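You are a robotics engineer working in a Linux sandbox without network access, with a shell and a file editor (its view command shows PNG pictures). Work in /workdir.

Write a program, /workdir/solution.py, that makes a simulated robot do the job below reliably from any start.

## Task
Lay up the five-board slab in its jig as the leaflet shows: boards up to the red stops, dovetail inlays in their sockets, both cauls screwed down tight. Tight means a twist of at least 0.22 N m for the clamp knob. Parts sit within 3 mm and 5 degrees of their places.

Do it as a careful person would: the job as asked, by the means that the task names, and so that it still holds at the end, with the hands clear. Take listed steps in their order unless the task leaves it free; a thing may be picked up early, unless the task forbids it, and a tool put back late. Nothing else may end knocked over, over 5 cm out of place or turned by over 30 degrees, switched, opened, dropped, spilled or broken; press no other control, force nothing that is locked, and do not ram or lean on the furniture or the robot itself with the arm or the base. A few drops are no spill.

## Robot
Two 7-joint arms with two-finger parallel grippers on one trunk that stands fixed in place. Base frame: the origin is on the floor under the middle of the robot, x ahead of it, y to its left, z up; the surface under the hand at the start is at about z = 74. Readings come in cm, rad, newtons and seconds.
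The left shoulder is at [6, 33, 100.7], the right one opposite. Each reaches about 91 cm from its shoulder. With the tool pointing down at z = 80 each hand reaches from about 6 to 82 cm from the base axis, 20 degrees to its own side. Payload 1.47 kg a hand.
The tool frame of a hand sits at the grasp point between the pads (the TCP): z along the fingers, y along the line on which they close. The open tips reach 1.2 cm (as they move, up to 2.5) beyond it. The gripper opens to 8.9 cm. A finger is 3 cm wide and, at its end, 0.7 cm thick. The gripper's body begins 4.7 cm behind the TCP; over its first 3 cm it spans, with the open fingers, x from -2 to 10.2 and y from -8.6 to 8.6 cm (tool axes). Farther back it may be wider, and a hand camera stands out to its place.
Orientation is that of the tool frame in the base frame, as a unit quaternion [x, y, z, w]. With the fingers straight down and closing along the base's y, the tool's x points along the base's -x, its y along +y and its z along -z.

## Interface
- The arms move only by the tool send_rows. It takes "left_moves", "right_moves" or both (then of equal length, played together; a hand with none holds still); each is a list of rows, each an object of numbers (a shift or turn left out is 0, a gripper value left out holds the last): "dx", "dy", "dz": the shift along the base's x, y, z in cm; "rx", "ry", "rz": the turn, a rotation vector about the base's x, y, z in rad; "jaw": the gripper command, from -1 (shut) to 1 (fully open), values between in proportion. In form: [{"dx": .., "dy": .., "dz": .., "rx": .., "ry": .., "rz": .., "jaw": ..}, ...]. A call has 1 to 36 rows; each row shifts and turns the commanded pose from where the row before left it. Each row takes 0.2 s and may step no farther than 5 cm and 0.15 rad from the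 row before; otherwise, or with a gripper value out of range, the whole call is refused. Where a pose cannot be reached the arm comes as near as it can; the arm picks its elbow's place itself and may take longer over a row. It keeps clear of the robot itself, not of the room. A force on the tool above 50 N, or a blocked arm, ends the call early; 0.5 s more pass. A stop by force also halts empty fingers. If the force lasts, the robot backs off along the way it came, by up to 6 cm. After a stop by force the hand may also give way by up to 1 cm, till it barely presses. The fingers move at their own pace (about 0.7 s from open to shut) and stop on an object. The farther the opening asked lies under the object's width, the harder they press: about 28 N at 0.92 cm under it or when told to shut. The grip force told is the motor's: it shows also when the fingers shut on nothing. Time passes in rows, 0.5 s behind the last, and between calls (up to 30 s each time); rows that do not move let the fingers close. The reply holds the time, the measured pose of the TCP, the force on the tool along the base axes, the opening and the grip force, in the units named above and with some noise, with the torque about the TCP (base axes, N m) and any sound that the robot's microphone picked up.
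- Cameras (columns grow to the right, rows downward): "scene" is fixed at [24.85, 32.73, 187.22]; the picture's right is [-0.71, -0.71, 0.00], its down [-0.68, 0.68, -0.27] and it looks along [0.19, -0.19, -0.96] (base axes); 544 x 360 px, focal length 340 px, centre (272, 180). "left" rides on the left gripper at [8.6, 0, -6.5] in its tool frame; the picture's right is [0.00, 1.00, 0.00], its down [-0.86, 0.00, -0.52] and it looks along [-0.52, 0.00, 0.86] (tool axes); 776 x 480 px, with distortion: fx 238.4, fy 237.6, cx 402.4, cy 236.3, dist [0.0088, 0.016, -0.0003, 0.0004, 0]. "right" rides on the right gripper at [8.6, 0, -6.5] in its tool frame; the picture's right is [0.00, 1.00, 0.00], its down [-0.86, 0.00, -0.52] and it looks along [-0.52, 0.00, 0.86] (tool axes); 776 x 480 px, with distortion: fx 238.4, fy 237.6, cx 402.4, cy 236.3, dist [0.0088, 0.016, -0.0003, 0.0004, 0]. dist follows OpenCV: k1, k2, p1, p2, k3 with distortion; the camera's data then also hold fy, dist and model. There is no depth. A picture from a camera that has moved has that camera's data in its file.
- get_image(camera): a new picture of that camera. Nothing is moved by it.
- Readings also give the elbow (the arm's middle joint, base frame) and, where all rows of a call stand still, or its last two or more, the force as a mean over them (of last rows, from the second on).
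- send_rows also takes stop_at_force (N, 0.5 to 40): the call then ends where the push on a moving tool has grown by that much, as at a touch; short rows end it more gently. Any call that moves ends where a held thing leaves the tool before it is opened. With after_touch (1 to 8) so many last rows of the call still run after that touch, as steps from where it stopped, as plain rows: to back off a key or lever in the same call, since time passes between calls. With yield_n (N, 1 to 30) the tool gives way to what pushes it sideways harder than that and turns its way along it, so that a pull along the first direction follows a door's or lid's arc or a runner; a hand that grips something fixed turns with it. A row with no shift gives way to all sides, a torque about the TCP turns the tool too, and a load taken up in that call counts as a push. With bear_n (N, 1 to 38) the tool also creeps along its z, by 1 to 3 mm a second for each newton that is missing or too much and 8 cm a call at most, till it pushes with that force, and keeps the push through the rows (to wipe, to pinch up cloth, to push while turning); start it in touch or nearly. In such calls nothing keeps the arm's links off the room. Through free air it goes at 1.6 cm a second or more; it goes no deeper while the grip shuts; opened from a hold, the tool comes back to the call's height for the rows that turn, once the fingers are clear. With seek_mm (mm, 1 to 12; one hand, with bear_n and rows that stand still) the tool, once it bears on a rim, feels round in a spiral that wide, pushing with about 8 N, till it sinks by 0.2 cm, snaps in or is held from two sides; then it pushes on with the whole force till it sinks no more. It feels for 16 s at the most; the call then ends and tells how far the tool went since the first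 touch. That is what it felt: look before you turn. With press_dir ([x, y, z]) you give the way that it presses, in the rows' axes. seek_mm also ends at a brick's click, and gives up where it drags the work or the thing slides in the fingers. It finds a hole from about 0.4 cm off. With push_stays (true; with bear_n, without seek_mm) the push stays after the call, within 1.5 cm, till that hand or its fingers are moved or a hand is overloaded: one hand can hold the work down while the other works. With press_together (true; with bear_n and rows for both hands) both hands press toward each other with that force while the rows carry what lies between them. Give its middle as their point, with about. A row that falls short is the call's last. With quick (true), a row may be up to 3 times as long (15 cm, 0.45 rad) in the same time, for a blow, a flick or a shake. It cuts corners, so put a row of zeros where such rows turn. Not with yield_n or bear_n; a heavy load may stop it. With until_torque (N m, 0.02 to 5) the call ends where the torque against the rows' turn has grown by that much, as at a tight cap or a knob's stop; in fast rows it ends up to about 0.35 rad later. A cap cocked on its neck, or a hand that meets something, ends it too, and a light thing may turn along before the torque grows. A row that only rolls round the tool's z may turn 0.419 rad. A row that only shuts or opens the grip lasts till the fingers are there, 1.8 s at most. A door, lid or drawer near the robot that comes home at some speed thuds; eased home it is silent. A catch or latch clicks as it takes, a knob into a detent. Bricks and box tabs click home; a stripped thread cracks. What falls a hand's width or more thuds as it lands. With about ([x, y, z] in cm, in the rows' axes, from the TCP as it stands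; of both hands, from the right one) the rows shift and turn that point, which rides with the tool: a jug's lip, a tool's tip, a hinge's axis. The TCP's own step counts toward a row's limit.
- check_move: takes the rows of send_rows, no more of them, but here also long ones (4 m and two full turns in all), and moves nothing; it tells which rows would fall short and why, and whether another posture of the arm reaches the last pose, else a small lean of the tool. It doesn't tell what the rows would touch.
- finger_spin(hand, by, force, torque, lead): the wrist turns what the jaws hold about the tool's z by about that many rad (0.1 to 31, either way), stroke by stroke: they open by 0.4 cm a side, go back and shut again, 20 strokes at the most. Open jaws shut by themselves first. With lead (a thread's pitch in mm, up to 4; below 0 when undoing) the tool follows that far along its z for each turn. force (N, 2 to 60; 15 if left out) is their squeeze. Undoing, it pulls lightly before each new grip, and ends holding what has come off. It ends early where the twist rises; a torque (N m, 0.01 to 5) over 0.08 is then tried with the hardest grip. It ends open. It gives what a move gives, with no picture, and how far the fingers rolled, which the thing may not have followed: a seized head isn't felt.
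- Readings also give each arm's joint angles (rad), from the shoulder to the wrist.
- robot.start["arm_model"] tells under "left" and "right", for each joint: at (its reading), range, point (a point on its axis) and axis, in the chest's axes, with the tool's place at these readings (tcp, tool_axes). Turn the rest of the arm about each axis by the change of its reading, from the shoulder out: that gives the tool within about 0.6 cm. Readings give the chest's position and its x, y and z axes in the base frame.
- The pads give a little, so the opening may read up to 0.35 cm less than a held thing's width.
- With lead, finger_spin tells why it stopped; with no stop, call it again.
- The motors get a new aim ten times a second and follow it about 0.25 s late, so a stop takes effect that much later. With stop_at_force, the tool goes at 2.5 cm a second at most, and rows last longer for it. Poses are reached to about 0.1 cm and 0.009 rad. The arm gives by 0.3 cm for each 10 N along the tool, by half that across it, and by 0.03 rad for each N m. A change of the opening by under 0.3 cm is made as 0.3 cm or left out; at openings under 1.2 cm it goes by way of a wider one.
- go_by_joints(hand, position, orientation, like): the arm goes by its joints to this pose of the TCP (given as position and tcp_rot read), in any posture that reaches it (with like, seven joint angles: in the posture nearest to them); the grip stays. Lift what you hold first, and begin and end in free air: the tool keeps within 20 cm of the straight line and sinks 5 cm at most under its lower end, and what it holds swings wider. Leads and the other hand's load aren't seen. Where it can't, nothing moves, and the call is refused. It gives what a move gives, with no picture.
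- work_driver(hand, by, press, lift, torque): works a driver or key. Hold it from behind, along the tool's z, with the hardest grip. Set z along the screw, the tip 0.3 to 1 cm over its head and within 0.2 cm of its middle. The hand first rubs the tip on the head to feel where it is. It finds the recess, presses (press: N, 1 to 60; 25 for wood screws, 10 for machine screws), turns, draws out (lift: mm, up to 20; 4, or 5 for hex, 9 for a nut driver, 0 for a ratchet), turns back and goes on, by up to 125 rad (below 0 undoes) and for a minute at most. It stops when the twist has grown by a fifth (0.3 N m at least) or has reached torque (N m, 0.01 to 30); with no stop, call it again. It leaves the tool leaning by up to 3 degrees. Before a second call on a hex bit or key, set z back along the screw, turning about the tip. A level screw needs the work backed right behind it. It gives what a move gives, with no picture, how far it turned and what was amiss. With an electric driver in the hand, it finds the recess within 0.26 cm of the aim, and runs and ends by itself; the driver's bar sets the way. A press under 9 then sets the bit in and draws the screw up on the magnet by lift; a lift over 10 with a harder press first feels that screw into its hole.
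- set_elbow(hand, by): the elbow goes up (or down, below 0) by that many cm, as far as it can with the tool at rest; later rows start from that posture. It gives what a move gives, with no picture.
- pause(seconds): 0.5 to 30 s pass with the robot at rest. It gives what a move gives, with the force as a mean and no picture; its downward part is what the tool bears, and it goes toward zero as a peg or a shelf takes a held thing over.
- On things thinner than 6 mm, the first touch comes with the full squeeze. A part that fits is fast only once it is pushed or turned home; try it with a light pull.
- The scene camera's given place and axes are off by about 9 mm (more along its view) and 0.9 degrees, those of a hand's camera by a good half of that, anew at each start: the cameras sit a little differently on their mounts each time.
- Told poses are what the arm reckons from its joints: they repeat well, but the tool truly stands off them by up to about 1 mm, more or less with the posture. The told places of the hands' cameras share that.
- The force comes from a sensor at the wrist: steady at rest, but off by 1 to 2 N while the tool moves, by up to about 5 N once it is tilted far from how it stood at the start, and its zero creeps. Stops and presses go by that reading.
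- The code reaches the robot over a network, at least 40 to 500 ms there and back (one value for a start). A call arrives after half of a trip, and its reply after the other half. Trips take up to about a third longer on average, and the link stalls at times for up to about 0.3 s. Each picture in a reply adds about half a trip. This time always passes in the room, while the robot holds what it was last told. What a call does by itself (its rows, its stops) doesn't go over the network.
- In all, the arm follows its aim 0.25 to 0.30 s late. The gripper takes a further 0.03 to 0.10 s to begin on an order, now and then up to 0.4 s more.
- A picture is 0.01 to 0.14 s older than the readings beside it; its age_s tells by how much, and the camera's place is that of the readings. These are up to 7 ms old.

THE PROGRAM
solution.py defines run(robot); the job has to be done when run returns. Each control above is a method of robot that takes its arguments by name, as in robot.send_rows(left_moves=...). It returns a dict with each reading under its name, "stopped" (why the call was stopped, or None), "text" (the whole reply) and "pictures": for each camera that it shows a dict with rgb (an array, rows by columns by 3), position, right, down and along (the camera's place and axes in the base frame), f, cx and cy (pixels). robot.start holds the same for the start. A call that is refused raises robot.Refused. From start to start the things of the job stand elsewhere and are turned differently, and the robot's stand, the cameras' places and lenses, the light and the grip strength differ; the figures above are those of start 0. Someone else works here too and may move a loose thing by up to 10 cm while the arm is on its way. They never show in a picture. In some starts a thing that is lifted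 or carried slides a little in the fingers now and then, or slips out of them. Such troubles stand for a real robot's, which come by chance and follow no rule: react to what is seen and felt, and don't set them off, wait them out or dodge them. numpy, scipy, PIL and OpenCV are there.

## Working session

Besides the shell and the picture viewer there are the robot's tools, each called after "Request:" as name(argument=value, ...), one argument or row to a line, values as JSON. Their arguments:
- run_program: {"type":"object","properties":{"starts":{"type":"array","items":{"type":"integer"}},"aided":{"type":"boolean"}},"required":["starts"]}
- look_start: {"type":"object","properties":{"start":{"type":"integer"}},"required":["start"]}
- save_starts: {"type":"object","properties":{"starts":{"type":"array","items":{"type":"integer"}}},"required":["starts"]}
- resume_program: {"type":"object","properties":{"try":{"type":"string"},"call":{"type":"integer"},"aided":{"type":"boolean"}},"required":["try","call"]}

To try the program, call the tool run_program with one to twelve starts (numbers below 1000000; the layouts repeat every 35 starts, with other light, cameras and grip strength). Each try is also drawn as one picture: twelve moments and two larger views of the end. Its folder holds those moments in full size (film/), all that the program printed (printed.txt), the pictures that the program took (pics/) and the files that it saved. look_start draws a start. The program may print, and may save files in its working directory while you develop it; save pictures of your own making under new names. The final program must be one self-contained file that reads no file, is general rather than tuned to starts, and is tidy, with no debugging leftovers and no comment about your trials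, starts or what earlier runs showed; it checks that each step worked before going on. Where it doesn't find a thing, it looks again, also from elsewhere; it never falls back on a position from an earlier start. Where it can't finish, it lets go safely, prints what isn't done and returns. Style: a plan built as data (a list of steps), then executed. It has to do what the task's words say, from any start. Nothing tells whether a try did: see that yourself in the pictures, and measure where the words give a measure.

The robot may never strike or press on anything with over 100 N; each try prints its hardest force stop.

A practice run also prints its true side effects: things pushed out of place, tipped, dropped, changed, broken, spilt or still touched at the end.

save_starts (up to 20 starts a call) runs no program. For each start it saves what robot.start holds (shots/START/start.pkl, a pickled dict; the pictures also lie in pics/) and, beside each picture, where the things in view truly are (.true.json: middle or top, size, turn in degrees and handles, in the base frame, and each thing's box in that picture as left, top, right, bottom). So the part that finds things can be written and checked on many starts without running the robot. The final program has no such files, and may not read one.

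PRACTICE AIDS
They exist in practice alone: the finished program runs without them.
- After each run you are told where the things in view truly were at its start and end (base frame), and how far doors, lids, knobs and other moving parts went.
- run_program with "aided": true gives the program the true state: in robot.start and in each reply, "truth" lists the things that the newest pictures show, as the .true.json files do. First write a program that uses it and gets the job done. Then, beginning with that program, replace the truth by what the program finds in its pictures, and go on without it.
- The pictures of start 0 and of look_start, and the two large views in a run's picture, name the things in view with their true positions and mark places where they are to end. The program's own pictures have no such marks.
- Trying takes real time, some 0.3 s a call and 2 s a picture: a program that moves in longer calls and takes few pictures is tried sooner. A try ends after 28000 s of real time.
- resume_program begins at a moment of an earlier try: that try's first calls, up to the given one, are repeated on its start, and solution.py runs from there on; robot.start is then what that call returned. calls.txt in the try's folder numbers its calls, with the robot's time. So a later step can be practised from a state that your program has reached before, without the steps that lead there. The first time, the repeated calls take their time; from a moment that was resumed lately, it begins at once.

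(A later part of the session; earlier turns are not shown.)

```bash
    # ---- inlays

    def work_in(self, arm, target, depth, radius, pivot=None):
        """Lower the load, which stands just over a rim, to the depth under it, feeling round if it catches."""
        for trial, angle in enumerate(np.arange(14) * 2.4):
            side = radius * np.sqrt(trial / 13) * np.array([np.cos(angle), np.sin(angle), 0])
            arm.follow(arm.route([shifted(target, side - [0, 0, depth])], 0.2))
            arm.check_load()
            if target[2, 3] - arm.tool[2, 3] > 0.6 * depth:
                return True
            arm.move(shifted(target, side + [0, 0, 0.15]))
        return False

    def set_inlay(self, joint, y):
        bench = self.bench
        socket = pose_at(STOP_X - (joint + 1) * BOARD_WIDTH, y + FENCE_Y - BOARD_LENGTH / 2, SLAB_TOP - SOCKET_DEPTH)
        arm, goal = self.fetch(INLAY, bench.jig @ socket)
        view = self.carry(arm, raised(goal, SOCKET_DEPTH + 3))
        guesses = []
        for index in (joint, joint + 1):
            board = next(thing for thing in bench.things if thing.kind is BOARD_KINDS[index])
            place = bench.jig @ board_place(index)
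            fit = fit_edges(view, board.kind.shape, place, search_span(0.4, 0.4, yaw=1), others=bench.others(board), focus=goal[:3, 3])
            if fit.support < 0.4:
                raise Trouble("the socket is not clear in the picture")
            guesses.append(fit.pose @ inverse(place) @ goal)
        goal = twisted(guesses[0], twist_between(*guesses) / 2)
        rim = raised(goal, SOCKET_DEPTH) @ inverse(arm.load_pose)
        arm.move(raised(rim, 0.25), pace=1)
        arm.settle(raised(rim, 0.25), [arm.load_pose[:3, 3]], 0.035)
        if not self.work_in(arm, rim, 0.35, 0.16):
            raise Trouble("the inlay does not find its socket")
        arm.feel(raised(arm.aim, -1.6), 10, 0.15)
        inlay = self.release(arm)
        inlay.placed = True

    # ---- cauls and knobs

    def measure_jig(self, view, focus):
        """The jig's pose as this view has it, going by the edges of all that is in place near a point."""
        return fit_edges(view, JIG.shape, self.bench.jig, search_span(0.3, 0.3, yaw=0.5), others=self.bench.things[1:], focus=focus).pose

    def fit_caul(self, y):
        bench = self.bench
        arm, goal = self.fetch(CAUL, bench.jig @ pose_at(0, y, SLAB_TOP))
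        top = raised(goal, STUD_TOP - SLAB_TOP)
        self.carry(arm, raised(top, 1.8))
        rim = top @ inverse(arm.load_pose)
        arm.move(raised(rim, 0.4), pace=1)
        arm.settle(raised(rim, 0.4), apply(arm.load_pose, [(-STUD_X, 0, 0), (STUD_X, 0, 0)]), 0.06)
        if not self.work_in(arm, rim, 0.6, 0.2):
            raise Trouble("the caul does not find its studs")
        arm.feel(raised(goal @ inverse(arm.load_pose), -0.5), 8)
        self.release(arm).placed = True

    def screw_knob(self, x, y):
        bench = self.bench
        arm, goal = self.fetch(KNOB, bench.jig @ pose_at(x, y, STUD_TOP))
        self.carry(arm, raised(goal, 2.5))
        rim = goal @ inverse(arm.load_pose)
        arm.move(raised(rim, 0.3), pace=1)
        arm.settle(raised(rim, 0.3), [arm.load_pose[:3, 3]], 0.035)
        raise KeyboardInterrupt

    def recover(self):
        raise KeyboardInterrupt

    def finish(self):
        for arm in self.arms:
            self.park(arm)


# ---------------------------------------------------------------- the plan


@dataclass
class Step:
    what: str
    skill: str
    arguments: tuple = ()
    attempts: int = 6


def make_plan():
    """The leaflet's steps in their order: boards, inlays, cauls, knobs."""
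    sides = {"right": -RAIL_Y, "left": RAIL_Y}
    plan = [Step("find the jig", "find_fixtures")]
    plan += [Step(f"calibrate the {name} camera", "calibrate", (name,)) for name in SHOULDERS]
    plan += [Step("find the parts", "survey")]
    plan += [Step(f"lay the {colour} board", "lay_board", (index,)) for index, colour in enumerate(BOARDS)]
    plan += [Step("push the boards up to the stops", "square_boards")]
    plan += [Step(f"set inlay {number + 1} between {BOARDS[joint]} and {BOARDS[joint + 1]}", "set_inlay", (joint, y))
             for joint, sockets in enumerate(JOINTS) for number, y in enumerate(sockets)]
    plan += [Step(f"fit the {side} caul", "fit_caul", (y,)) for side, y in sides.items()]
    plan += [Step(f"screw down the {end} {side} knob", "screw_knob", (x, y))
             for side, y in sides.items() for end, x in (("near", -STUD_X), ("far", STUD_X))]
    return plan + [Step("clear the hands", "finish")]


def perform(joiner, step):
    """Try a step till it has worked, and tell whether it has."""
    for _ in range(step.attempts):
        try:
            getattr(joiner, step.skill)(*step.arguments)
            return True
        except Trouble as trouble:
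            print(f"{step.what}: {trouble}")
            joiner.recover()
    return False


def run(robot):
    joiner, plan = Joiner(robot), make_plan()
    for number, step in enumerate(plan):
        if not perform(joiner, step):
            print("Not done: " + "; ".join(rest.what for rest in plan[number:]))
            return
    print("The slab is laid up and clamped.")
E
cat > dev/src/z_debug.py <<'E'


# ======== DEV ONLY
import time as _t, pickle as _pk, base64 as _b64, zlib as _z, traceback as _tb
np.set_printoptions(suppress=True, precision=2, linewidth=200)
_log = open('log.txt', 'w'); _n = [0]; _J = [None]; _pics = [0]
def L(*a): print(*a, file=_log, flush=True)
def P(T):
    e = Rotation.from_matrix(T[:3, :3]).as_euler('ZYX', degrees=True)
    return '(%.2f %.2f %.2f|%.1f %.1f %.1f)' % (*T[:3, 3], e[0], e[1], wrap(e[2], 180) if abs(e[2]) > 135 else e[2])
_call = Link.call
def _c(self, control, **a):
    _n[0] += 1
    r = _call(self, control, **a)
    h = a.get('hand') or a.get('camera') or ('left' if 'left_moves' in a else 'right')
    if 'clock' in r:
        ex = {k: v for k, v in r.items() if not k.startswith(('left', 'right', 'chest')) and k not in ('text', 'clock', 'pictures', 'truth') and v is not None}
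        L(f'  #{_n[0]} t{r["clock"]} {control[:6]} {h[0]}', len(a.get(h + '_moves', [])), *[f'{k[:7]}={v}' for k, v in a.items() if not k.endswith('moves') and k not in ('hand', 'like', 'position', 'orientation', 'about')], P(getattr(_J[0], h).tool), 'F', r.get(h + '_mean force', r[h + '_force']), 'Tz', r[h + '_wrist_torque'][2], 'w', r[h + '_gripper_width'], 'q', ' '.join('%.1f' % q for q in r[h + '_joint angles']), str(ex).replace('the force on the tool changed by as much as was asked; the commanded pose now lies on the row\'s line, as far along as the tool got', 'touch') if ex else '')
    elif control == 'get_image':
        _pics[0] += 1; arm = getattr(_J[0], h)
        L(f'  #{_n[0]} PIC {h}')
        pic = dict(r['pictures'][h]); pic['rgb'] = cv2.imencode('.png', pic['rgb'])[1]
        _pk.dump(dict(pic=pic, tool=arm.tool, opening=arm.opening, hand=h, state=_state(_J[0]), truth=r.get('truth')), open(f'v{_n[0]:04d}.pkl', 'wb'))
    return r
Link.call = _c
def _wrap(cls, name, fmt):
    f = getattr(cls, name) if cls else globals()[name]
    def g(*a, **k):
        r = f(*a, **k); L(' >', name, fmt(r, *a, **k)); return r
    setattr(cls, name, g) if cls else globals().__setitem__(name, g)
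_fit = fit_edges
def fit_edges(view, shape, pose, *a, **k):
    import sys
    r = _fit(view, shape, pose, *a, **k); who = sys._getframe(1).f_code.co_name
    if who not in ('measure', 'find_jig', 'find_leaflet', 'observe', '<genexpr>'):
        d = twist_between(pose, r.pose); L('    fit', who, 'seen %.2f sup %.2f' % (r.seen, r.support), d[:3], np.degrees(d[3:]).round(1))
    return r
_wrap(None, 'solve_mount', lambda r, *a: f'{P(r[0])} jig {P(r[1])} misfit {r[2]:.2f} sup {[round(float(f.support),2) for _, f in a[0]]}')
_wrap(None, 'detect', lambda r, v, k, *a: k.name + ' ' + ' '.join(P(f.pose) + '%.2f' % f.support for f in r))
_wrap(Joiner, 'inspect_load', lambda r, s, arm, *a: P(arm.load_pose))
_wrap(Joiner, 'measure_boards', lambda r, *a: ' '.join(P(e) if e is not None else 'None' for e in r))
_wrap(Joiner, 'pick', lambda r, s, arm, th, g: f'{arm.name} {th.kind.name} {P(th.pose)} grip {P(g.tool)} exact {g.exact} load {P(arm.load_pose)}')
_wrap(Joiner, 'release', lambda r, s, *a: f'{r.kind.name} in jig {P(inverse(s.bench.jig) @ r.pose)}')
_K = {k.name: k for k in [*STOCK, JIG, LEAFLET]}
def _enc(v):
    if isinstance(v, Thing): return ('T', {k: _enc(x) for k, x in vars(v).items()})
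    if isinstance(v, Kind): return ('K', v.name)
    if isinstance(v, np.ndarray): return ('A', v.tolist())
    return ('V', v)
def _dec(v):
    t, x = v
    return Thing(**{k: _dec(y) for k, y in x.items()}) if t == 'T' else _K[x] if t == 'K' else np.array(x) if t == 'A' else x
def _state(j):
    return dict(n=_n[0], jig=_enc(j.bench.jig), things=[_enc(t) for t in j.bench.things], parked=[a.name for a in j.parked],
                arms=[{k: _enc(getattr(a, k)) for k in ('aim', 'mount', 'bench_tint', 'load', 'load_pose')} for a in j.arms])
def _restore(j, s):
    _n[0] = s['n']; j.bench.jig = _dec(s['jig']); j.bench.things = [_dec(t) for t in s['things']]; j.parked = {getattr(j, n) for n in s['parked']}
    for a, d in zip(j.arms, s['arms']):
        for k, v in d.items(): setattr(a, k, _dec(v))
RESUME = None
EXPERIMENT = None
UNTIL = None
_perform = perform
def perform(joiner, step):
    i = [s.what for s in make_plan()].index(step.what)
    if _J[0] is None:
        _J[0] = joiner
        if RESUME: _restore(joiner, RESUME)
        if EXPERIMENT: EXPERIMENT(joiner); raise KeyboardInterrupt
    if RESUME and i < RESUME['step']: return True
    open(f'state{i}.txt', 'w').write(repr({**_state(joiner), 'step': i}))
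    L(f'== STEP {i} {step.what} after call {_n[0]} cpu {_t.process_time():.0f}')
    if UNTIL is not None and i >= UNTIL: raise KeyboardInterrupt
    return _perform(joiner, step)
_run = run
def print(*a, file=None, **k):
    import builtins
    builtins.print(*a, file=file, **k)
    if file is None: L('!!', f'#{_n[0]}', *a)
def run(robot):
    t = _t.time()
    try: _run(robot)
    except KeyboardInterrupt: pass
    except Exception: print(_tb.format_exc()[-700:])
    open('state_end.txt', 'w').write(repr({**_state(_J[0]), 'step': 0}))
    L('real %.0f s, cpu %.0f, pics %d' % (_t.time() - t, _t.process_time(), _pics[0]))
E
cat > dev/build.sh <<'E'
#!/bin/bash
# build.sh [final | "extra python lines"]
cd /workdir
if [ "$1" = final ]; then cat dev/src/[a-y]_*.py > solution.py; else cat dev/src/[a-z]_*.py > solution.py; echo "$1" >> solution.py; fi
python3 -m py_compile solution.py
E
chmod +x dev/build.sh
python3 - <<'E'
p='/workdir/dev/src/b_vision.py';s=open(p).read()
s=s.replace('''    return Fit(pose, scan.seen, np.average(matched, weights=scan.weights ** 2), information)
''','''    along_x = abs(shape.tangents[scan.chosen, 0]) > 0.7
    support = np.mean([matched @ share / (share.sum() + 0.5) for share in (scan.weights ** 2 * [along_x, ~along_x])])
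    return Fit(pose, scan.seen, support, information)
''')
a=s.index('def detect(');b=s.index('def find_jig(')
s=s[:a]+'''def convincing(view, kind, fit, others):
    return fit.support > 0.55 and fit.seen > 0.7 and colour_match(view, kind, fit.pose, others) > 0.1


def detect(view, kind, level, known, middle, half):
    """The things of a kind, other than the known ones, that lie flat at a level around a point."""
    def is_new(pose, things):
        heart = apply(pose, [(0, 0, kind.size[2] / 2)])
        return all(thing.kind.shape.gap(thing.pose, heart)[0] > 0.7 for thing in things)

    peaks = [peak for peak in colour_peaks(view, kind, level, known, middle, half) if is_new(peak, known)]
    found = []
    for fit in sorted((measure(view, kind, peak, known) for peak in peaks), key=lambda fit: -fit.support):
        if convincing(view, kind, fit, known) and is_new(fit.pose, [*known, *(Thing(kind, other.pose) for other in found)]):
            found.append(fit)
    return found


'''+s[b:]
s=s.replace("best.support < 0.4 or best.seen < 0.3","best.support < 0.6 or best.seen < 0.4")
s=s.replace("return best if best.support > 0.4 else None","return best if best.support > 0.7 else None")
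s=s.replace("pale = view.likeness(LEAFLET, tints) > 0.3","pale = (tints[..., 2] - view.bench_tint[2] > 0.5) & (view.likeness(LEAFLET, tints) > 0.3)")
open(p,'w').write(s)
p='/workdir/dev/src/a_shapes.py';s=open(p).read()
s=s.replace("(-0.17, -0.04, 0.9), (0.07, 0.09, 0.3)","(-0.17, -0.05, 0.9), (0.08, 0.08, 0.6)")
open(p,'w').write(s)
E
dev/build.sh ""; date
```

```text
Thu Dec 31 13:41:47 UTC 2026
```

Request:
run_program(
  starts=[0],
)

```text
start 0: the program ran to its end; ended at 36 s after 23 calls; force stops 0; side effects: none; picture: runs/008_start0/film.png
truly, at the start (base frame, cm): grey slab board middle [45.8, 38.3, 75.0], turned -95.0 degrees; dovetail inlay middle [36.9, -47.8, 75.2], turned -168.0 degrees; dovetail inlay middle [31.8, -22.6, 75.2], turned -141.0 degrees; pink slab board middle [60.9, 38.3, 75.0], turned -93.0 degrees; dovetail inlay middle [72.0, -15.4, 75.2], turned -31.0 degrees; dovetail inlay middle [65.5, -34.0, 75.2], turned 158.0 degrees; cream slab board middle [30.0, 38.7, 75.0], turned -97.0 degrees; dovetail inlay middle [54.8, -24.9, 75.2], turned 22.0 degrees; red slab board middle [53.2, 41.5, 75.0], turned 91.0 degrees; dovetail inlay middle [57.3, -30.7, 75.2], turned 9.0 degrees; dovetail inlay middle [46.6, -24.0, 75.2], turned 69.0 degrees; brown slab board middle [38.0, 39.3, 75.0], turned -92.0 degrees; clamping caul middle [48.0, -7.8, 75.0], turned -96.0 degrees; clamping caul middle [45.5, -15.7, 75.0], turned -90.0 degrees; clamp knob middle [33.7, -28.9, 75.0], turned -156.0 degrees; clamp knob middle [49.5, -39.2, 75.0], turned 98.0 degrees
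truly, at the end (base frame, cm): grey slab board middle [45.8, 38.3, 75.0], turned -95.0 degrees; dovetail inlay middle [36.9, -47.8, 75.2], turned -168.0 degrees; dovetail inlay middle [31.8, -22.6, 75.2], turned -141.0 degrees; pink slab board middle [60.9, 38.3, 75.0], turned -93.0 degrees; dovetail inlay middle [72.0, -15.4, 75.2], turned -31.0 degrees; dovetail inlay middle [65.5, -34.0, 75.2], turned 158.0 degrees; cream slab board middle [30.0, 38.7, 75.0], turned -97.0 degrees; dovetail inlay middle [54.8, -24.9, 75.2], turned 22.0 degrees; red slab board middle [53.2, 41.5, 75.0], turned 91.0 degrees; dovetail inlay middle [57.3, -30.7, 75.2], turned 9.0 degrees; dovetail inlay middle [46.6, -24.0, 75.2], turned 69.0 degrees; brown slab board middle [38.0, 39.3, 75.0], turned -92.0 degrees; clamping caul middle [48.0, -7.8, 75.0], turned -96.0 degrees; clamping caul middle [45.5, -15.7, 75.0], turned -90.0 degrees; clamp knob middle [33.7, -28.9, 75.0], turned -156.0 degrees; clamp knob middle [49.5, -39.2, 75.0], turned 98.0 degrees
find the jig: the jig and its leaflet are not in sight
```

```bash
cd /workdir; d=$(ls -d runs/* | tail -1); echo $d; du -sh $d; df -h . | tail -1; grep -v "^  #" $d/log.txt | grep -v "detect [a-z ]*$" | cut -c1-260 | head -60; tail -5 $d/log.txt | cut -c1-250
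```

```text
runs/008_start0
15M	runs/008_start0
/dev/vda        252G  1.6G   80G   2% /
== STEP 0 find the jig after call 0 cpu 0
!! #23 find the jig: the jig and its leaflet are not in sight
real 22 s, cpu 2, pics 8
  #21 t34.6 send_r l 8 (35.91 1.94 112.02|90.2 -0.2 -0.0) F [0.2, -0.2, -0.1] Tz 0.02 w 8.88 q 0.8 -0.1 -0.0 1.8 -0.0 1.5 2.4 
  #22 t35.4 send_r l 1 (35.93 1.98 112.01|90.2 -0.2 -0.0) F [-0.02, -0.2, -0.02] Tz 0.02 w 8.88 q 0.8 -0.1 -0.0 1.8 -0.0 1.5 2.4 
  #23 PIC left
!! #23 find the jig: the jig and its leaflet are not in sight
real 22 s, cpu 2, pics 8
```

```bash
cd /workdir; wc dev/src/*; cat dev/build.sh; cat dev/src/a_shapes.py
```

```text
  262  1444 10504 dev/src/a_shapes.py
  286  1880 15143 dev/src/b_vision.py
  194  1064  9016 dev/src/c_arm.py
  203  1484 11415 dev/src/d_bench.py
  397  2277 19988 dev/src/e_job.py
   86   689  5111 dev/src/z_debug.py
 1428  8838 71177 total
#!/bin/bash
# build.sh [final | "extra python lines"]
cd /workdir
if [ "$1" = final ]; then cat dev/src/[a-y]_*.py > solution.py; else cat dev/src/[a-z]_*.py > solution.py; echo "$1" >> solution.py; fi
python3 -m py_compile solution.py
"""Lay up the five-board slab: boards, dovetail inlays, cauls, clamp knobs.

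Lengths are in cm and angles in degrees unless said otherwise; a pose is a 4 x 4 matrix.
Things are found by their colour and then measured by fitting their edges to the pictures
of the hand cameras, which are first calibrated on the jig.
"""
from dataclasses import dataclass
from functools import lru_cache
from itertools import product

import cv2
import numpy as np
from scipy.optimize import least_squares
from scipy.spatial import ConvexHull
from scipy.spatial.transform import Rotation

# ---------------------------------------------------------------- poses


def pose_at(x=0.0, y=0.0, z=0.0, yaw=0.0, pitch=0.0, roll=0.0):
    pose = np.eye(4)
    pose[:3, :3] = Rotation.from_euler("ZYX", [yaw, pitch, roll], degrees=True).as_matrix()
    pose[:3, 3] = x, y, z
    return pose


def inverse(pose):
    return np.linalg.inv(pose)


def apply(pose, points):
    return np.asarray(points, float) @ pose[:3, :3].T + pose[:3, 3]


def shifted(pose, shift):
    pose = pose.copy()
    pose[:3, 3] += shift
    return pose


def raised(pose, height):
    return shifted(pose, [0, 0, height])


def twisted(pose, twist):
    """The pose shifted by twist[:3] and turned about its own origin by twist[3:] (rad)."""
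    pose = shifted(pose, twist[:3])
    pose[:3, :3] = Rotation.from_rotvec(twist[3:]).as_matrix() @ pose[:3, :3]
    return pose


def twist_between(start, end):
    turn = Rotation.from_matrix(end[:3, :3] @ start[:3, :3].T)
    return np.r_[end[:3, 3] - start[:3, 3], turn.as_rotvec()]


def distance(one, other):
    return float(np.linalg.norm(one[:3, 3] - other[:3, 3]))


def heading(pose):
    return float(np.degrees(np.arctan2(pose[1, 0], pose[0, 0])))


def slant(pose):
    return float(np.degrees(np.arccos(np.clip(pose[2, 2], -1, 1))))


def wrap(angle, period=360.0):
    return (angle + period / 2) % period - period / 2


# ---------------------------------------------------------------- shapes
# The jig's frame lies on the bench under the middle of its plate, with x toward the two red
# stops and y toward the red fence. A part's frame lies under its middle, and has the jig's
# axes once the part is in its place.

BENCH_Z = 74.0
PLATE_TOP, RAIL_TOP, STOP_TOP, STUD_TOP = 1.2, 2.95, 4.32, 8.2
STOP_X, FENCE_Y, STUD_X, RAIL_Y = 12.09, 13.01, 14.0, 10.5
BOARD_WIDTH, BOARD_LENGTH, THICKNESS, SOCKET_DEPTH = 4.4, 26.0, 2.0, 1.0
SLAB_TOP = RAIL_TOP + THICKNESS
CAUL_TOP = SLAB_TOP + THICKNESS

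# From the leaflet: the boards from the stops on, and the y of the sockets along each joint.
BOARDS = ("brown", "red", "cream", "pink", "grey")
JOINTS = ((4.4, -5.2), (-1.4,), (2.0, -6.2), (6.0, -3.0))


def rectangle(x0, x1, y0, y1):
    return [(x0, y0), (x1, y0), (x1, y1), (x0, y1)]


def polygon(radius, corners, x=0.0, y=0.0):
    angles = (np.arange(corners) + 0.5) * 2 * np.pi / corners
    return [(x + radius * np.cos(a), y + radius * np.sin(a)) for a in angles]


def prism(outline, z0, z1):
    return [(x, y, z) for x, y in outline for z in (z0, z1)]


def ring(outline, z, weight=1.0):
    return [((*a, z), (*b, z), weight) for a, b in zip(outline, outline[1:] + outline[:1])]


def wireframe(outline, z0, z1):
    uprights = [((*corner, z0), (*corner, z1), 0.5) for corner in outline]
    return ring(outline, z1) + ring(outline, z0, 0.4) + uprights


class Shape:
    """A rigid body: convex pieces for sight and clearance, and weighted points along its edges."""

    def __init__(self, pieces, edges=(), spacing=0.3):
        self.pieces = [np.unique(ConvexHull(piece).equations.round(6), axis=0) for piece in pieces]
        self.corners = np.vstack(pieces)
        self.radius = np.linalg.norm(self.corners, axis=1).max()
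        samples = []
        for start, end, weight in edges:
            run = np.subtract(end, start)
            length = np.linalg.norm(run)
            count = max(1, round(length / (spacing if length < 5 else 2 * spacing)))
            samples += [(*(start + run * (i + 0.5) / count), *(run / length), weight) for i in range(count)]
        samples = np.reshape(samples, (-1, 7))
        self.points, self.tangents, self.weights = samples[:, :3], samples[:, 3:6], samples[:, 6]

    def gap(self, pose, points):
        """How far each point lies outside the body (at least)."""
        local = apply(inverse(pose), points)
        return np.min([(local @ p[:, :3].T + p[:, 3]).max(axis=1) for p in self.pieces], axis=0)

    def hides(self, pose, points, eye, margin):
        """Which points the body, grown by the margin, hides from the eye."""
        back = inverse(pose)
        points, eye = apply(back, points), apply(back, eye)
        rays = eye - points
        miss = np.linalg.norm(np.cross(points, rays), axis=1) / np.linalg.norm(rays, axis=1)
        near = np.flatnonzero(miss < self.radius + 2 * abs(margin))
        hidden = np.zeros(len(points), bool)
        for planes in self.pieces if len(near) else ():
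            rate = planes[:, :3] @ rays[near].T + 1e-9
            crossing = (margin - planes[:, 3:] - planes[:, :3] @ points[near].T) / rate
            enter, leave = np.where(rate < 0, crossing, 0).max(axis=0), np.where(rate > 0, crossing, 1).min(axis=0)
            hidden[near] |= enter < leave
        return hidden


def jig_shape():
    blocks = [(rectangle(-15.55, 15.55, -14.57, 14.57), 0, PLATE_TOP),
              (rectangle(-10.15, 12.15, FENCE_Y, FENCE_Y + 1.27), PLATE_TOP, STOP_TOP)]
    for y in (-RAIL_Y, RAIL_Y):
        blocks += [(rectangle(-15.35, 15.35, y - 1.5, y + 1.5), PLATE_TOP, RAIL_TOP),
                   (rectangle(STOP_X, STOP_X + 1, y - 1.48, y + 1.48), RAIL_TOP, STOP_TOP)]
    studs = [(polygon(0.43, 8, x, y), RAIL_TOP, STUD_TOP) for x in (-STUD_X, STUD_X) for y in (-RAIL_Y, RAIL_Y)]
    return Shape([prism(*block) for block in blocks + studs], [e for block in blocks for e in wireframe(*block)], 0.4)


def board_shape(index):
    side, end, inner, neck, wing = 2.19, BOARD_LENGTH / 2, 0.35, 0.56, 1.06
    floor = THICKNESS - SOCKET_DEPTH
    whole = rectangle(-side, side, -end, end)
    pieces = [prism(whole, 0, floor), prism(rectangle(-inner, inner, -end, end), 0, THICKNESS)]
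    edges, outline = ring(whole, 0, 0.4), []
    for sign, joint in ((1, index - 1), (-1, index)):
        sockets = sorted(sign * y for y in JOINTS[joint]) if 0 <= joint < len(JOINTS) else []
        notches = [[(sign * x, sign * (y + dy)) for x, dy in ((side, -neck), (inner, -wing), (inner, wing), (side, neck))]
                   for y in sockets]
        flank = [(sign * side, -sign * end), *(corner for notch in notches for corner in notch), (sign * side, sign * end)]
        teeth = [(sign * inner, -sign * end), *flank, (sign * inner, sign * end)]
        pieces += [prism(teeth[i:i + 4], 0, THICKNESS) for i in range(0, len(teeth), 4)]
        edges += [edge for notch in notches for edge in ring(notch, floor, 0.4)]
        outline += flank
    return Shape(pieces, edges + ring(outline, THICKNESS), 0.25)


def inlay_shape():
    outline = [(1.8, -1.0), (1.8, 1.0), (0, 0.5), (-1.8, 1.0), (-1.8, -1.0), (0, -0.5)]
    wings = [prism([(x, -1.0), (x, 1.0), (0, 0.5), (0, -0.5)], 0, 2.4) for x in (-1.8, 1.8)]
    return Shape(wings, wireframe(outline, 0, 2.4), 0.2)


def caul_shape():
    outline = rectangle(-15.57, 15.57, -1.49, 1.49)
    holes = [edge for x in (-STUD_X, STUD_X) for edge in ring(polygon(0.5, 16, x), THICKNESS)]
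    return Shape([prism(outline, 0, THICKNESS)], wireframe(outline, 0, THICKNESS) + holes)


def knob_shape():
    outline = polygon(1.8, 8)
    return Shape([prism(outline, 0, 2.1)], wireframe(outline, 0, 2.1) + ring(polygon(0.43, 16), 2.1), 0.25)


def leaflet_shape():
    """The leaflet's stand, from the middle of its foot: the sheet leans back along x."""
    half, depth, height = 21.4, 15.25, 26.6
    sheet = [(0, -half, 0), (0, half, 0), (depth, half, height), (depth, -half, height)]
    edges = [(a, b, 1.0) for a, b in zip(sheet, sheet[1:] + sheet[:1])]
    return Shape([sheet + [(20, -half, 0), (20, half, 0)]], edges, 0.5)


@dataclass(eq=False)
class Kind:
    """A sort of thing. Its tint is (log R/G, log G/B, log brightness), less that of the bench."""
    name: str
    shape: Shape
    size: tuple
    period: float
    tint: tuple
    spread: tuple

    @property
    def small(self):
        return max(self.size) < 5


BOARD_TINTS = {"brown": ((0.09, 0.09, -0.1), (0.05, 0.045, 0.45)),
               "red": ((0.42, 0.11, 0.15), (0.1, 0.07, 0.5)),
               "cream": ((-0.12, 0.07, 0.75), (0.06, 0.06, 0.4)),
               "pink": ((0.09, 0.0, 0.58), (0.05, 0.05, 0.3)),
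               "grey": ((-0.16, -0.1, 0.58), (0.05, 0.05, 0.35))}
BOARD_KINDS = [Kind(f"{colour} board", board_shape(i), (BOARD_WIDTH, BOARD_LENGTH, THICKNESS), 360, *BOARD_TINTS[colour])
               for i, colour in enumerate(BOARDS)]
INLAY = Kind("inlay", inlay_shape(), (3.6, 2.0, 2.4), 180, (0.04, 0.62, 0.3), (0.12, 0.15, 0.7))
CAUL = Kind("caul", caul_shape(), (31.2, 3.0, THICKNESS), 180, (0.01, 0.21, 0.54), (0.05, 0.06, 0.4))
KNOB = Kind("knob", knob_shape(), (3.33, 3.33, 2.1), 45, (-0.19, -0.12, -0.7), (0.08, 0.08, 0.55))
JIG = Kind("jig", jig_shape(), (31.1, 18.0, PLATE_TOP), 360, (-0.05, 0.14, 0.45), (0.05, 0.06, 0.3))
LEAFLET = Kind("leaflet", leaflet_shape(), (20.0, 42.8, 0.0), 360, (-0.17, -0.05, 0.9), (0.08, 0.08, 0.6))


@dataclass(eq=False)
class Thing:
    kind: Kind
    pose: np.ndarray
    placed: bool = False
    failures: int = 0


# ---------------------------------------------------------------- the hand

MAX_OPENING = 8.88
CAMERA_SEAT = np.array([8.63, 0.0, -6.46])


def tip_reach(opening):
    """How far the finger tips stand beyond the TCP: they swing on links as the jaws move."""
    return float(np.sqrt(5.47 ** 2 - (opening / 2 - 0.9) ** 2) - 3.0)


@lru_cache(maxsize=None)
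def hand_shape(opening):
    """What the hand's own camera sees of the hand, in the tool frame."""
    tip, pad = tip_reach(opening), opening / 2
    pieces = [prism(rectangle(-2.7, 2.7, -5.4, 5.4), -15, -4.4)]
    for side in (-1, 1):
        finger = [(pad, tip), (pad + 0.75, tip), (pad + 1.25, tip - 1), (pad + 1.25, tip - 4), (pad, tip - 4)]
        link = [(pad - 0.4, tip - 3.9), (pad + 1.6, tip - 3.4), (pad + 5, tip - 7), (pad - 0.4, tip - 7)]
        pieces += [[(x, side * y, z) for y, z in outline for x in (-half, half)]
                   for outline, half in ((finger, 1.5), (link, 1.3))]
    return Shape(pieces)
```

```bash
cd /workdir; cat dev/src/b_vision.py
```

```text
# ---------------------------------------------------------------- pictures

# How far a measured pose may be off in each of its six directions before the fit (cm, rad).
LYING = np.array([1.0, 1.0, 0.03, 0.002, 0.002, 0.5])
FREE = np.array([1.0, 1.0, 1.0, 0.1, 0.1, 0.5])
ARM_ERROR = np.array([0.03, 0.03, 0.03, 0.001, 0.001, 0.001])


def tints_of(rgb):
    logs = np.log(rgb + 1.0)
    return np.stack([logs[..., 0] - logs[..., 1], logs[..., 1] - logs[..., 2], np.log(rgb.mean(axis=-1) + 1)], axis=-1)


@dataclass
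class Fit:
    """A pose measured in one view, with the share of the edges that were in sight and that matched."""
    pose: np.ndarray
    seen: float = 0.0
    support: float = 0.0
    information: np.ndarray = None


class View:
    """One picture of a hand camera. The mount is the correction of the camera's told pose."""

    def __init__(self, picture, tool, opening, mount=None, bench_tint=None):
        self.rgb = np.asarray(picture["rgb"], np.float32)
        self.focal = np.array([picture["f"], picture["fy"]])
        self.centre = np.array([picture["cx"], picture["cy"]])
        self.distortion = picture["dist"]
        self.told = pose_at(*picture["position"])
        axes = np.transpose([picture["right"], picture["down"], picture["along"]])
        self.told[:3, :3] = Rotation.from_matrix(axes).as_matrix()
        self.camera = self.told if mount is None else self.told @ mount
        self.eye = self.camera[:3, 3]
        self.tool, self.hand = tool, hand_shape(round(opening, 1))
        self.hand_margin = 0.9 if mount is None else 0.15
        self.bench_tint = self.commonest_tint() if bench_tint is None else bench_tint

    def project(self, points):
        local = (points - self.eye) @ self.camera[:3, :3]
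        depth = np.maximum(local[:, 2], 0.01)
        x, y = np.clip(local[:, 0] / depth, -4, 4), np.clip(local[:, 1] / depth, -4, 4)
        k1, k2, p1, p2, k3 = self.distortion
        r2 = x * x + y * y
        gain = 1 + r2 * (k1 + r2 * (k2 + r2 * k3))
        bent = np.c_[x * gain + 2 * p1 * x * y + p2 * (r2 + 2 * x * x), y * gain + p1 * (r2 + 2 * y * y) + 2 * p2 * x * y]
        return bent * self.focal + self.centre

    def sees(self, points, others=()):
        """Which points lie in the picture, hidden neither by the hand nor by the other things."""
        pixels = self.project(points)
        seen = ((pixels > 4) & (pixels < np.array(self.rgb.shape[1::-1]) - 5)).all(axis=1)
        seen[seen] = ~self.hand.hides(self.tool, points[seen], self.eye, self.hand_margin)
        for other in others:
            seen[seen] = ~other.kind.shape.hides(other.pose, points[seen], self.eye, -0.05)
        return seen

    def colours(self, pixels):
        pixels = pixels.astype(np.float32)
        return cv2.remap(self.rgb, pixels[..., 0], pixels[..., 1], cv2.INTER_CUBIC, borderMode=cv2.BORDER_REPLICATE)

    def plan_view(self, middle, half, cell):
        """A level square about a point, as a grid of points and the tints that the picture has there."""
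        steps = np.arange(-half, half + cell / 2, cell)
        grid = np.stack(np.meshgrid(steps, steps, [0.0], indexing="ij"), axis=-1)[:, :, 0] + middle
        rgb = self.colours(self.project(grid.reshape(-1, 3)).reshape(len(steps), -1, 2))
        return grid, tints_of(cv2.GaussianBlur(np.clip(rgb, 0, 255), (0, 0), 0.7))

    def commonest_tint(self):
        grid, tints = self.plan_view([60, self.eye[1], BENCH_Z], 45, 1.0)
        tints = tints[self.sees(grid.reshape(-1, 3)).reshape(grid.shape[:2]) & (abs(grid[..., 0] - 60) < 18)]
        mode = np.median(tints, axis=0)
        for _ in range(10):
            weights = np.exp(-0.5 * (((tints - mode) / [0.05, 0.05, 0.3]) ** 2).sum(axis=1)) + 1e-12
            mode = weights @ tints / weights.sum()
        return mode

    def likeness(self, kind, tints):
        return np.exp(-0.25 * (((tints - self.bench_tint - kind.tint) / kind.spread) ** 2).sum(axis=-1) ** 1.5)


class EdgeScan:
    """The picture's contrast along short lines across each visible edge point of a shape."""

    def __init__(self, view, shape, pose, others, span):
        points = apply(pose, shape.points)
        facing = ~shape.hides(pose, points, view.eye, -0.02)
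        self.chosen = np.flatnonzero(facing)[view.sees(points[facing], others)]
        self.weights = shape.weights[self.chosen]
        self.seen = self.weights.sum() / max(shape.weights[facing].sum(), 1)
        if len(self.chosen) < 8:
            self.seen = 0.0
            return
        self.points = points = points[self.chosen]
        pixels = view.project(points)
        slopes = np.stack([view.project(points + 0.01 * axis) - pixels for axis in np.eye(3)], axis=2) / 0.01
        along = np.einsum("nij,nj->ni", slopes, shape.tangents[self.chosen] @ pose[:3, :3].T)
        along /= np.linalg.norm(along, axis=1, keepdims=True) + 1e-9
        across = np.c_[-along[:, 1], along[:, 0]]
        pull = np.einsum("ni,nij->nj", across, slopes)
        self.jacobian = np.c_[pull, np.cross(points - pose[:3, 3], pull)]
        reach = int(min(60, 3 + (abs(self.jacobian @ span.T)).sum(axis=1).max()))
        offsets = np.arange(-2 * reach - 2, 2 * reach + 3) / 2
        lines = pixels[:, None] + offsets[:, None] * across[:, None]
        rgb = np.mean([view.colours(lines + k * along[:, None]) for k in (-1.2, 0, 1.2)], axis=0)
        self.offsets = offsets[2:-2]
        self.contrast = np.linalg.norm(rgb[:, 4:] + rgb[:, 3:-1] - rgb[:, 1:-3] - rgb[:, :-4], axis=2) / 3
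        self.strength = self.contrast ** 2 / (self.contrast ** 2 + (3 + 0.05 * rgb[:, 2:-2].mean(axis=2)) ** 2)

    def vote(self, twists):
        """The twist that lays the edges on the most contrast."""
        crest = self.contrast / (cv2.dilate(self.contrast, np.ones((1, 5))) + 1e-6)
        columns = np.rint(2 * (self.jacobian @ twists.T - self.offsets[0])).astype(int)
        votes = np.take_along_axis(self.strength * crest, np.clip(columns, 0, len(self.offsets) - 1), axis=1)
        return twists[np.argmax(self.weights @ votes)]

    def nearest_edges(self):
        """For each line, how far off the nearest good edge lies (pixels) and how clear it is."""
        before, here, after = self.contrast[:, :-2], self.contrast[:, 1:-1], self.contrast[:, 2:]
        peaks = (here >= before) & (here > after)
        best = np.argmax(peaks * np.sqrt(here) * np.exp(-0.5 * (self.offsets[1:-1] / 1.5) ** 2), axis=1)
        at = np.arange(len(best)), best
        fine = 0.25 * (before[at] - after[at]) / np.minimum(before[at] - 2 * here[at] + after[at], -1e-6)
        return self.offsets[best + 1] + np.clip(fine, -0.25, 0.25), peaks[at] * self.strength[:, 1:-1][at]


def search_span(x=0.0, y=0.0, z=0.0, roll=0.0, pitch=0.0, yaw=0.0):
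    return np.r_[x, y, z, np.radians([roll, pitch, yaw])]


def fit_edges(view, shape, pose, span=None, slack=LYING, others=(), axes=None, focus=None):
    """Fit a shape to a picture: a grid search within the span, then robust least squares.

    Span and slack are taken along the given axes (the base's by default). With a focus, the
    edges near that point count most.
    """
    frame = np.kron(np.eye(2), np.eye(3) if axes is None else axes)
    for shrink in (1.0, 0.3) if span is not None else ():
        ways = np.diag(span * shrink)[span > 0] @ frame.T
        scan = EdgeScan(view, shape, pose, others, ways)
        if not scan.seen:
            return Fit(pose)
        steps = np.linspace(-1, 1, 13 if len(ways) <= 3 else 7)
        pose = twisted(pose, scan.vote(np.array(list(product(steps, repeat=len(ways)))) @ ways))
    start, prior = pose, frame @ np.diag(slack ** -2.0) @ frame.T
    for scale in (1.2, 0.7, 0.5):
        scan = EdgeScan(view, shape, pose, others, np.zeros((1, 6)))
        if not scan.seen:
            return Fit(pose)
        offsets, clarity = scan.nearest_edges()
        nearness = 1.0 if focus is None else 1 / (1 + (np.linalg.norm(scan.points - focus, axis=1) / 4) ** 2)
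        step, so_far = np.zeros(6), twist_between(start, pose)
        for _ in range(4):
            misses = offsets - scan.jacobian @ step
            weights = scan.weights * clarity * nearness / (1 + (misses / scale) ** 2) ** 2
            information = scan.jacobian.T @ (weights[:, None] * scan.jacobian) + prior
            step = np.linalg.solve(information, scan.jacobian.T @ (weights * offsets) - prior @ so_far)
        pose = twisted(pose, step)
    matched = clarity * (abs(offsets - scan.jacobian @ step) < 0.8)
    along_x = abs(shape.tangents[scan.chosen, 0]) > 0.7
    support = np.mean([matched @ share / (share.sum() + 0.5) for share in (scan.weights ** 2 * [along_x, ~along_x])])
    return Fit(pose, scan.seen, support, information)


def colour_peaks(view, kind, level, others, middle=None, half=50.0):
    """Rough poses at which a patch of the kind's colour and size lies at the given level."""
    cell = 0.25 if kind.small else 0.4
    middle = view.eye if middle is None else middle
    grid, tints = view.plan_view([*middle[:2], level + kind.size[2] * (0.6 if kind.small else 1)], half, cell)
    like = view.likeness(kind, tints).astype(np.float32)
    coloured = like > 0.05
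    like[coloured] *= view.sees(grid[coloured], others)
    size = np.array([2.6, 2.6] if kind.small else kind.size[:2]) / 2
    rim = 2.2 if kind.small else 1.2
    steps = np.arange(-int((np.hypot(*size) + rim) / cell), int((np.hypot(*size) + rim) / cell) + 1) * cell
    spots = np.stack(np.meshgrid(steps, steps, indexing="ij"), axis=-1)
    yaws = [0] if kind.small else range(-90, 90, 4)
    scores = []
    for yaw in yaws:
        outside = (abs(spots @ pose_at(yaw=yaw)[:2, :2]) - size).max(axis=2)
        body, border = outside < 0, (outside > rim - 1) & (outside < rim)
        kernel = body / body.sum() - 0.7 * border / border.sum()
        scores.append(cv2.filter2D(like, -1, kernel.astype(np.float32), borderType=cv2.BORDER_CONSTANT))
    score, turn = np.max(scores, axis=0), np.argmax(scores, axis=0)
    peaks = []
    while len(peaks) < (12 if kind.small else 3) and score.max() > 0.17:
        at = np.unravel_index(np.argmax(score), score.shape)
        peaks.append(pose_at(*grid[at][:2], level, yaws[turn[at]]))
        score[(abs(apply(inverse(peaks[-1]), grid)[..., :2]) < size + 1.3).all(axis=2)] = 0
    return peaks


def colour_match(view, kind, pose, others=()):
    """How much of the thing's top has its colour."""
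    long = np.argmax(kind.size[:2])
    spots = np.zeros((24, 3))
    spots[:, long], spots[:, 2] = np.linspace(-0.42, 0.42, 24) * kind.size[long], kind.size[2]
    spots = apply(pose, spots)
    spots = spots[view.sees(spots, others)]
    if not len(spots):
        return 0.0
    rgb = np.clip(view.colours(view.project(spots)[None])[0], 0, 255)
    return float(view.likeness(kind, np.median(tints_of(rgb), axis=0)))


def measure(view, kind, rough, others=()):
    """The best fit of a thing that lies flat near a rough pose, whichever way round it is."""
    if kind.small:
        turns, span = np.arange(0, kind.period, 22.5), search_span(0.9, 0.9, yaw=12)
    else:
        turns, span = np.arange(0, kind.period, 180), search_span(1.0, 1.0, yaw=3.5)
    fits = [fit_edges(view, kind.shape, rough @ pose_at(yaw=turn), span, others=others) for turn in turns]
    return max(fits, key=lambda fit: fit.support)


def convincing(view, kind, fit, others):
    return fit.support > 0.55 and fit.seen > 0.7 and colour_match(view, kind, fit.pose, others) > 0.1


def detect(view, kind, level, known, middle, half):
    """The things of a kind, other than the known ones, that lie flat at a level around a point."""
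    def is_new(pose, things):
        heart = apply(pose, [(0, 0, kind.size[2] / 2)])
        return all(thing.kind.shape.gap(thing.pose, heart)[0] > 0.7 for thing in things)

    peaks = [peak for peak in colour_peaks(view, kind, level, known, middle, half) if is_new(peak, known)]
    found = []
    for fit in sorted((measure(view, kind, peak, known) for peak in peaks), key=lambda fit: -fit.support):
        if convincing(view, kind, fit, known) and is_new(fit.pose, [*known, *(Thing(kind, other.pose) for other in found)]):
            found.append(fit)
    return found


def find_jig(view, rough=None):
    """The jig's pose in all six directions, as a camera that is not calibrated yet sees it."""
    guesses = [rough] if rough is not None else [
        peak @ pose_at(yaw=turn) for peak in colour_peaks(view, JIG, BENCH_Z, ())[:2] for turn in (0, 180)]
    fits = [fit_edges(view, JIG.shape, raised(guess, height), search_span(1.8, 1.8, yaw=3), FREE)
            for guess in guesses for height in (-0.8, 0, 0.8)]
    best = max(fits, key=lambda fit: fit.support, default=None)
    if best is None or best.support < 0.6 or best.seen < 0.4:
        return None
    return fit_edges(view, JIG.shape, best.pose, slack=FREE)


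def find_leaflet(view, level):
    """The leaflet's stand, from the near edge of its pale sheet."""
    grid, tints = view.plan_view([*view.eye[:2], level], 70, 0.5)
    pale = (tints[..., 2] - view.bench_tint[2] > 0.5) & (view.likeness(LEAFLET, tints) > 0.3)
    pale[pale] = view.sees(grid[pale])
    count, labels, stats, _ = cv2.connectedComponentsWithStats(cv2.morphologyEx(pale.astype(np.uint8), cv2.MORPH_OPEN, np.ones((2, 2))))
    if count < 2:
        return None
    sheet = labels == 1 + np.argmax(stats[1:, cv2.CC_STAT_AREA])
    spots = grid[sheet]
    feet = []
    for yaw in range(-30, 31, 2):
        turned = apply(pose_at(yaw=-yaw), spots)
        foot = turned[turned[:, 0] < np.percentile(turned[:, 0], 0.3) + 1.5]
        feet.append((len(foot), yaw, foot[:, 0].min(), foot[:, 1].min(), foot[:, 1].max()))
    _, yaw, front, right, left = max(feet)
    half = LEAFLET.size[1] / 2
    fits = [fit_edges(view, LEAFLET.shape, pose_at(yaw=yaw) @ pose_at(front, y, level), search_span(2, 2.5, yaw=4))
            for y in (right + half, left - half)]
    best = max(fits, key=lambda fit: fit.support)
    return best if best.support > 0.7 else None


def solve_mount(sightings, bench_z):
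    """The camera's mount and the jig's pose that best explain (view, fit) pairs and the felt bench height."""
    def misfit(unknowns):
        mount, jig = twisted(np.eye(4), unknowns[:6]), twisted(level_jig, np.r_[unknowns[6:9], 0, 0, unknowns[9]])
        errors = [scale @ twist_between(fit.pose, view.camera @ inverse(view.told @ mount) @ jig)
                  for (view, fit), scale in zip(sightings, scales)]
        return np.r_[np.concatenate(errors), (jig[2, 3] - bench_z) / 0.02, unknowns[:6] / FREE]

    first = sightings[0][1].pose
    level_jig = pose_at(*first[:2, 3], bench_z, heading(first))
    scales = [np.linalg.cholesky(np.linalg.inv(np.linalg.inv(fit.information) + np.diag(ARM_ERROR ** 2))).T
              for _, fit in sightings]
    solution = least_squares(misfit, np.zeros(10), loss="soft_l1", f_scale=2, x_scale=np.r_[FREE, 1, 1, 1, 0.1])
    jig = twisted(level_jig, np.r_[solution.x[6:9], 0, 0, solution.x[9]])
    return twisted(np.eye(4), solution.x[:6]), jig, float(np.sqrt(np.mean(solution.fun ** 2)))
```

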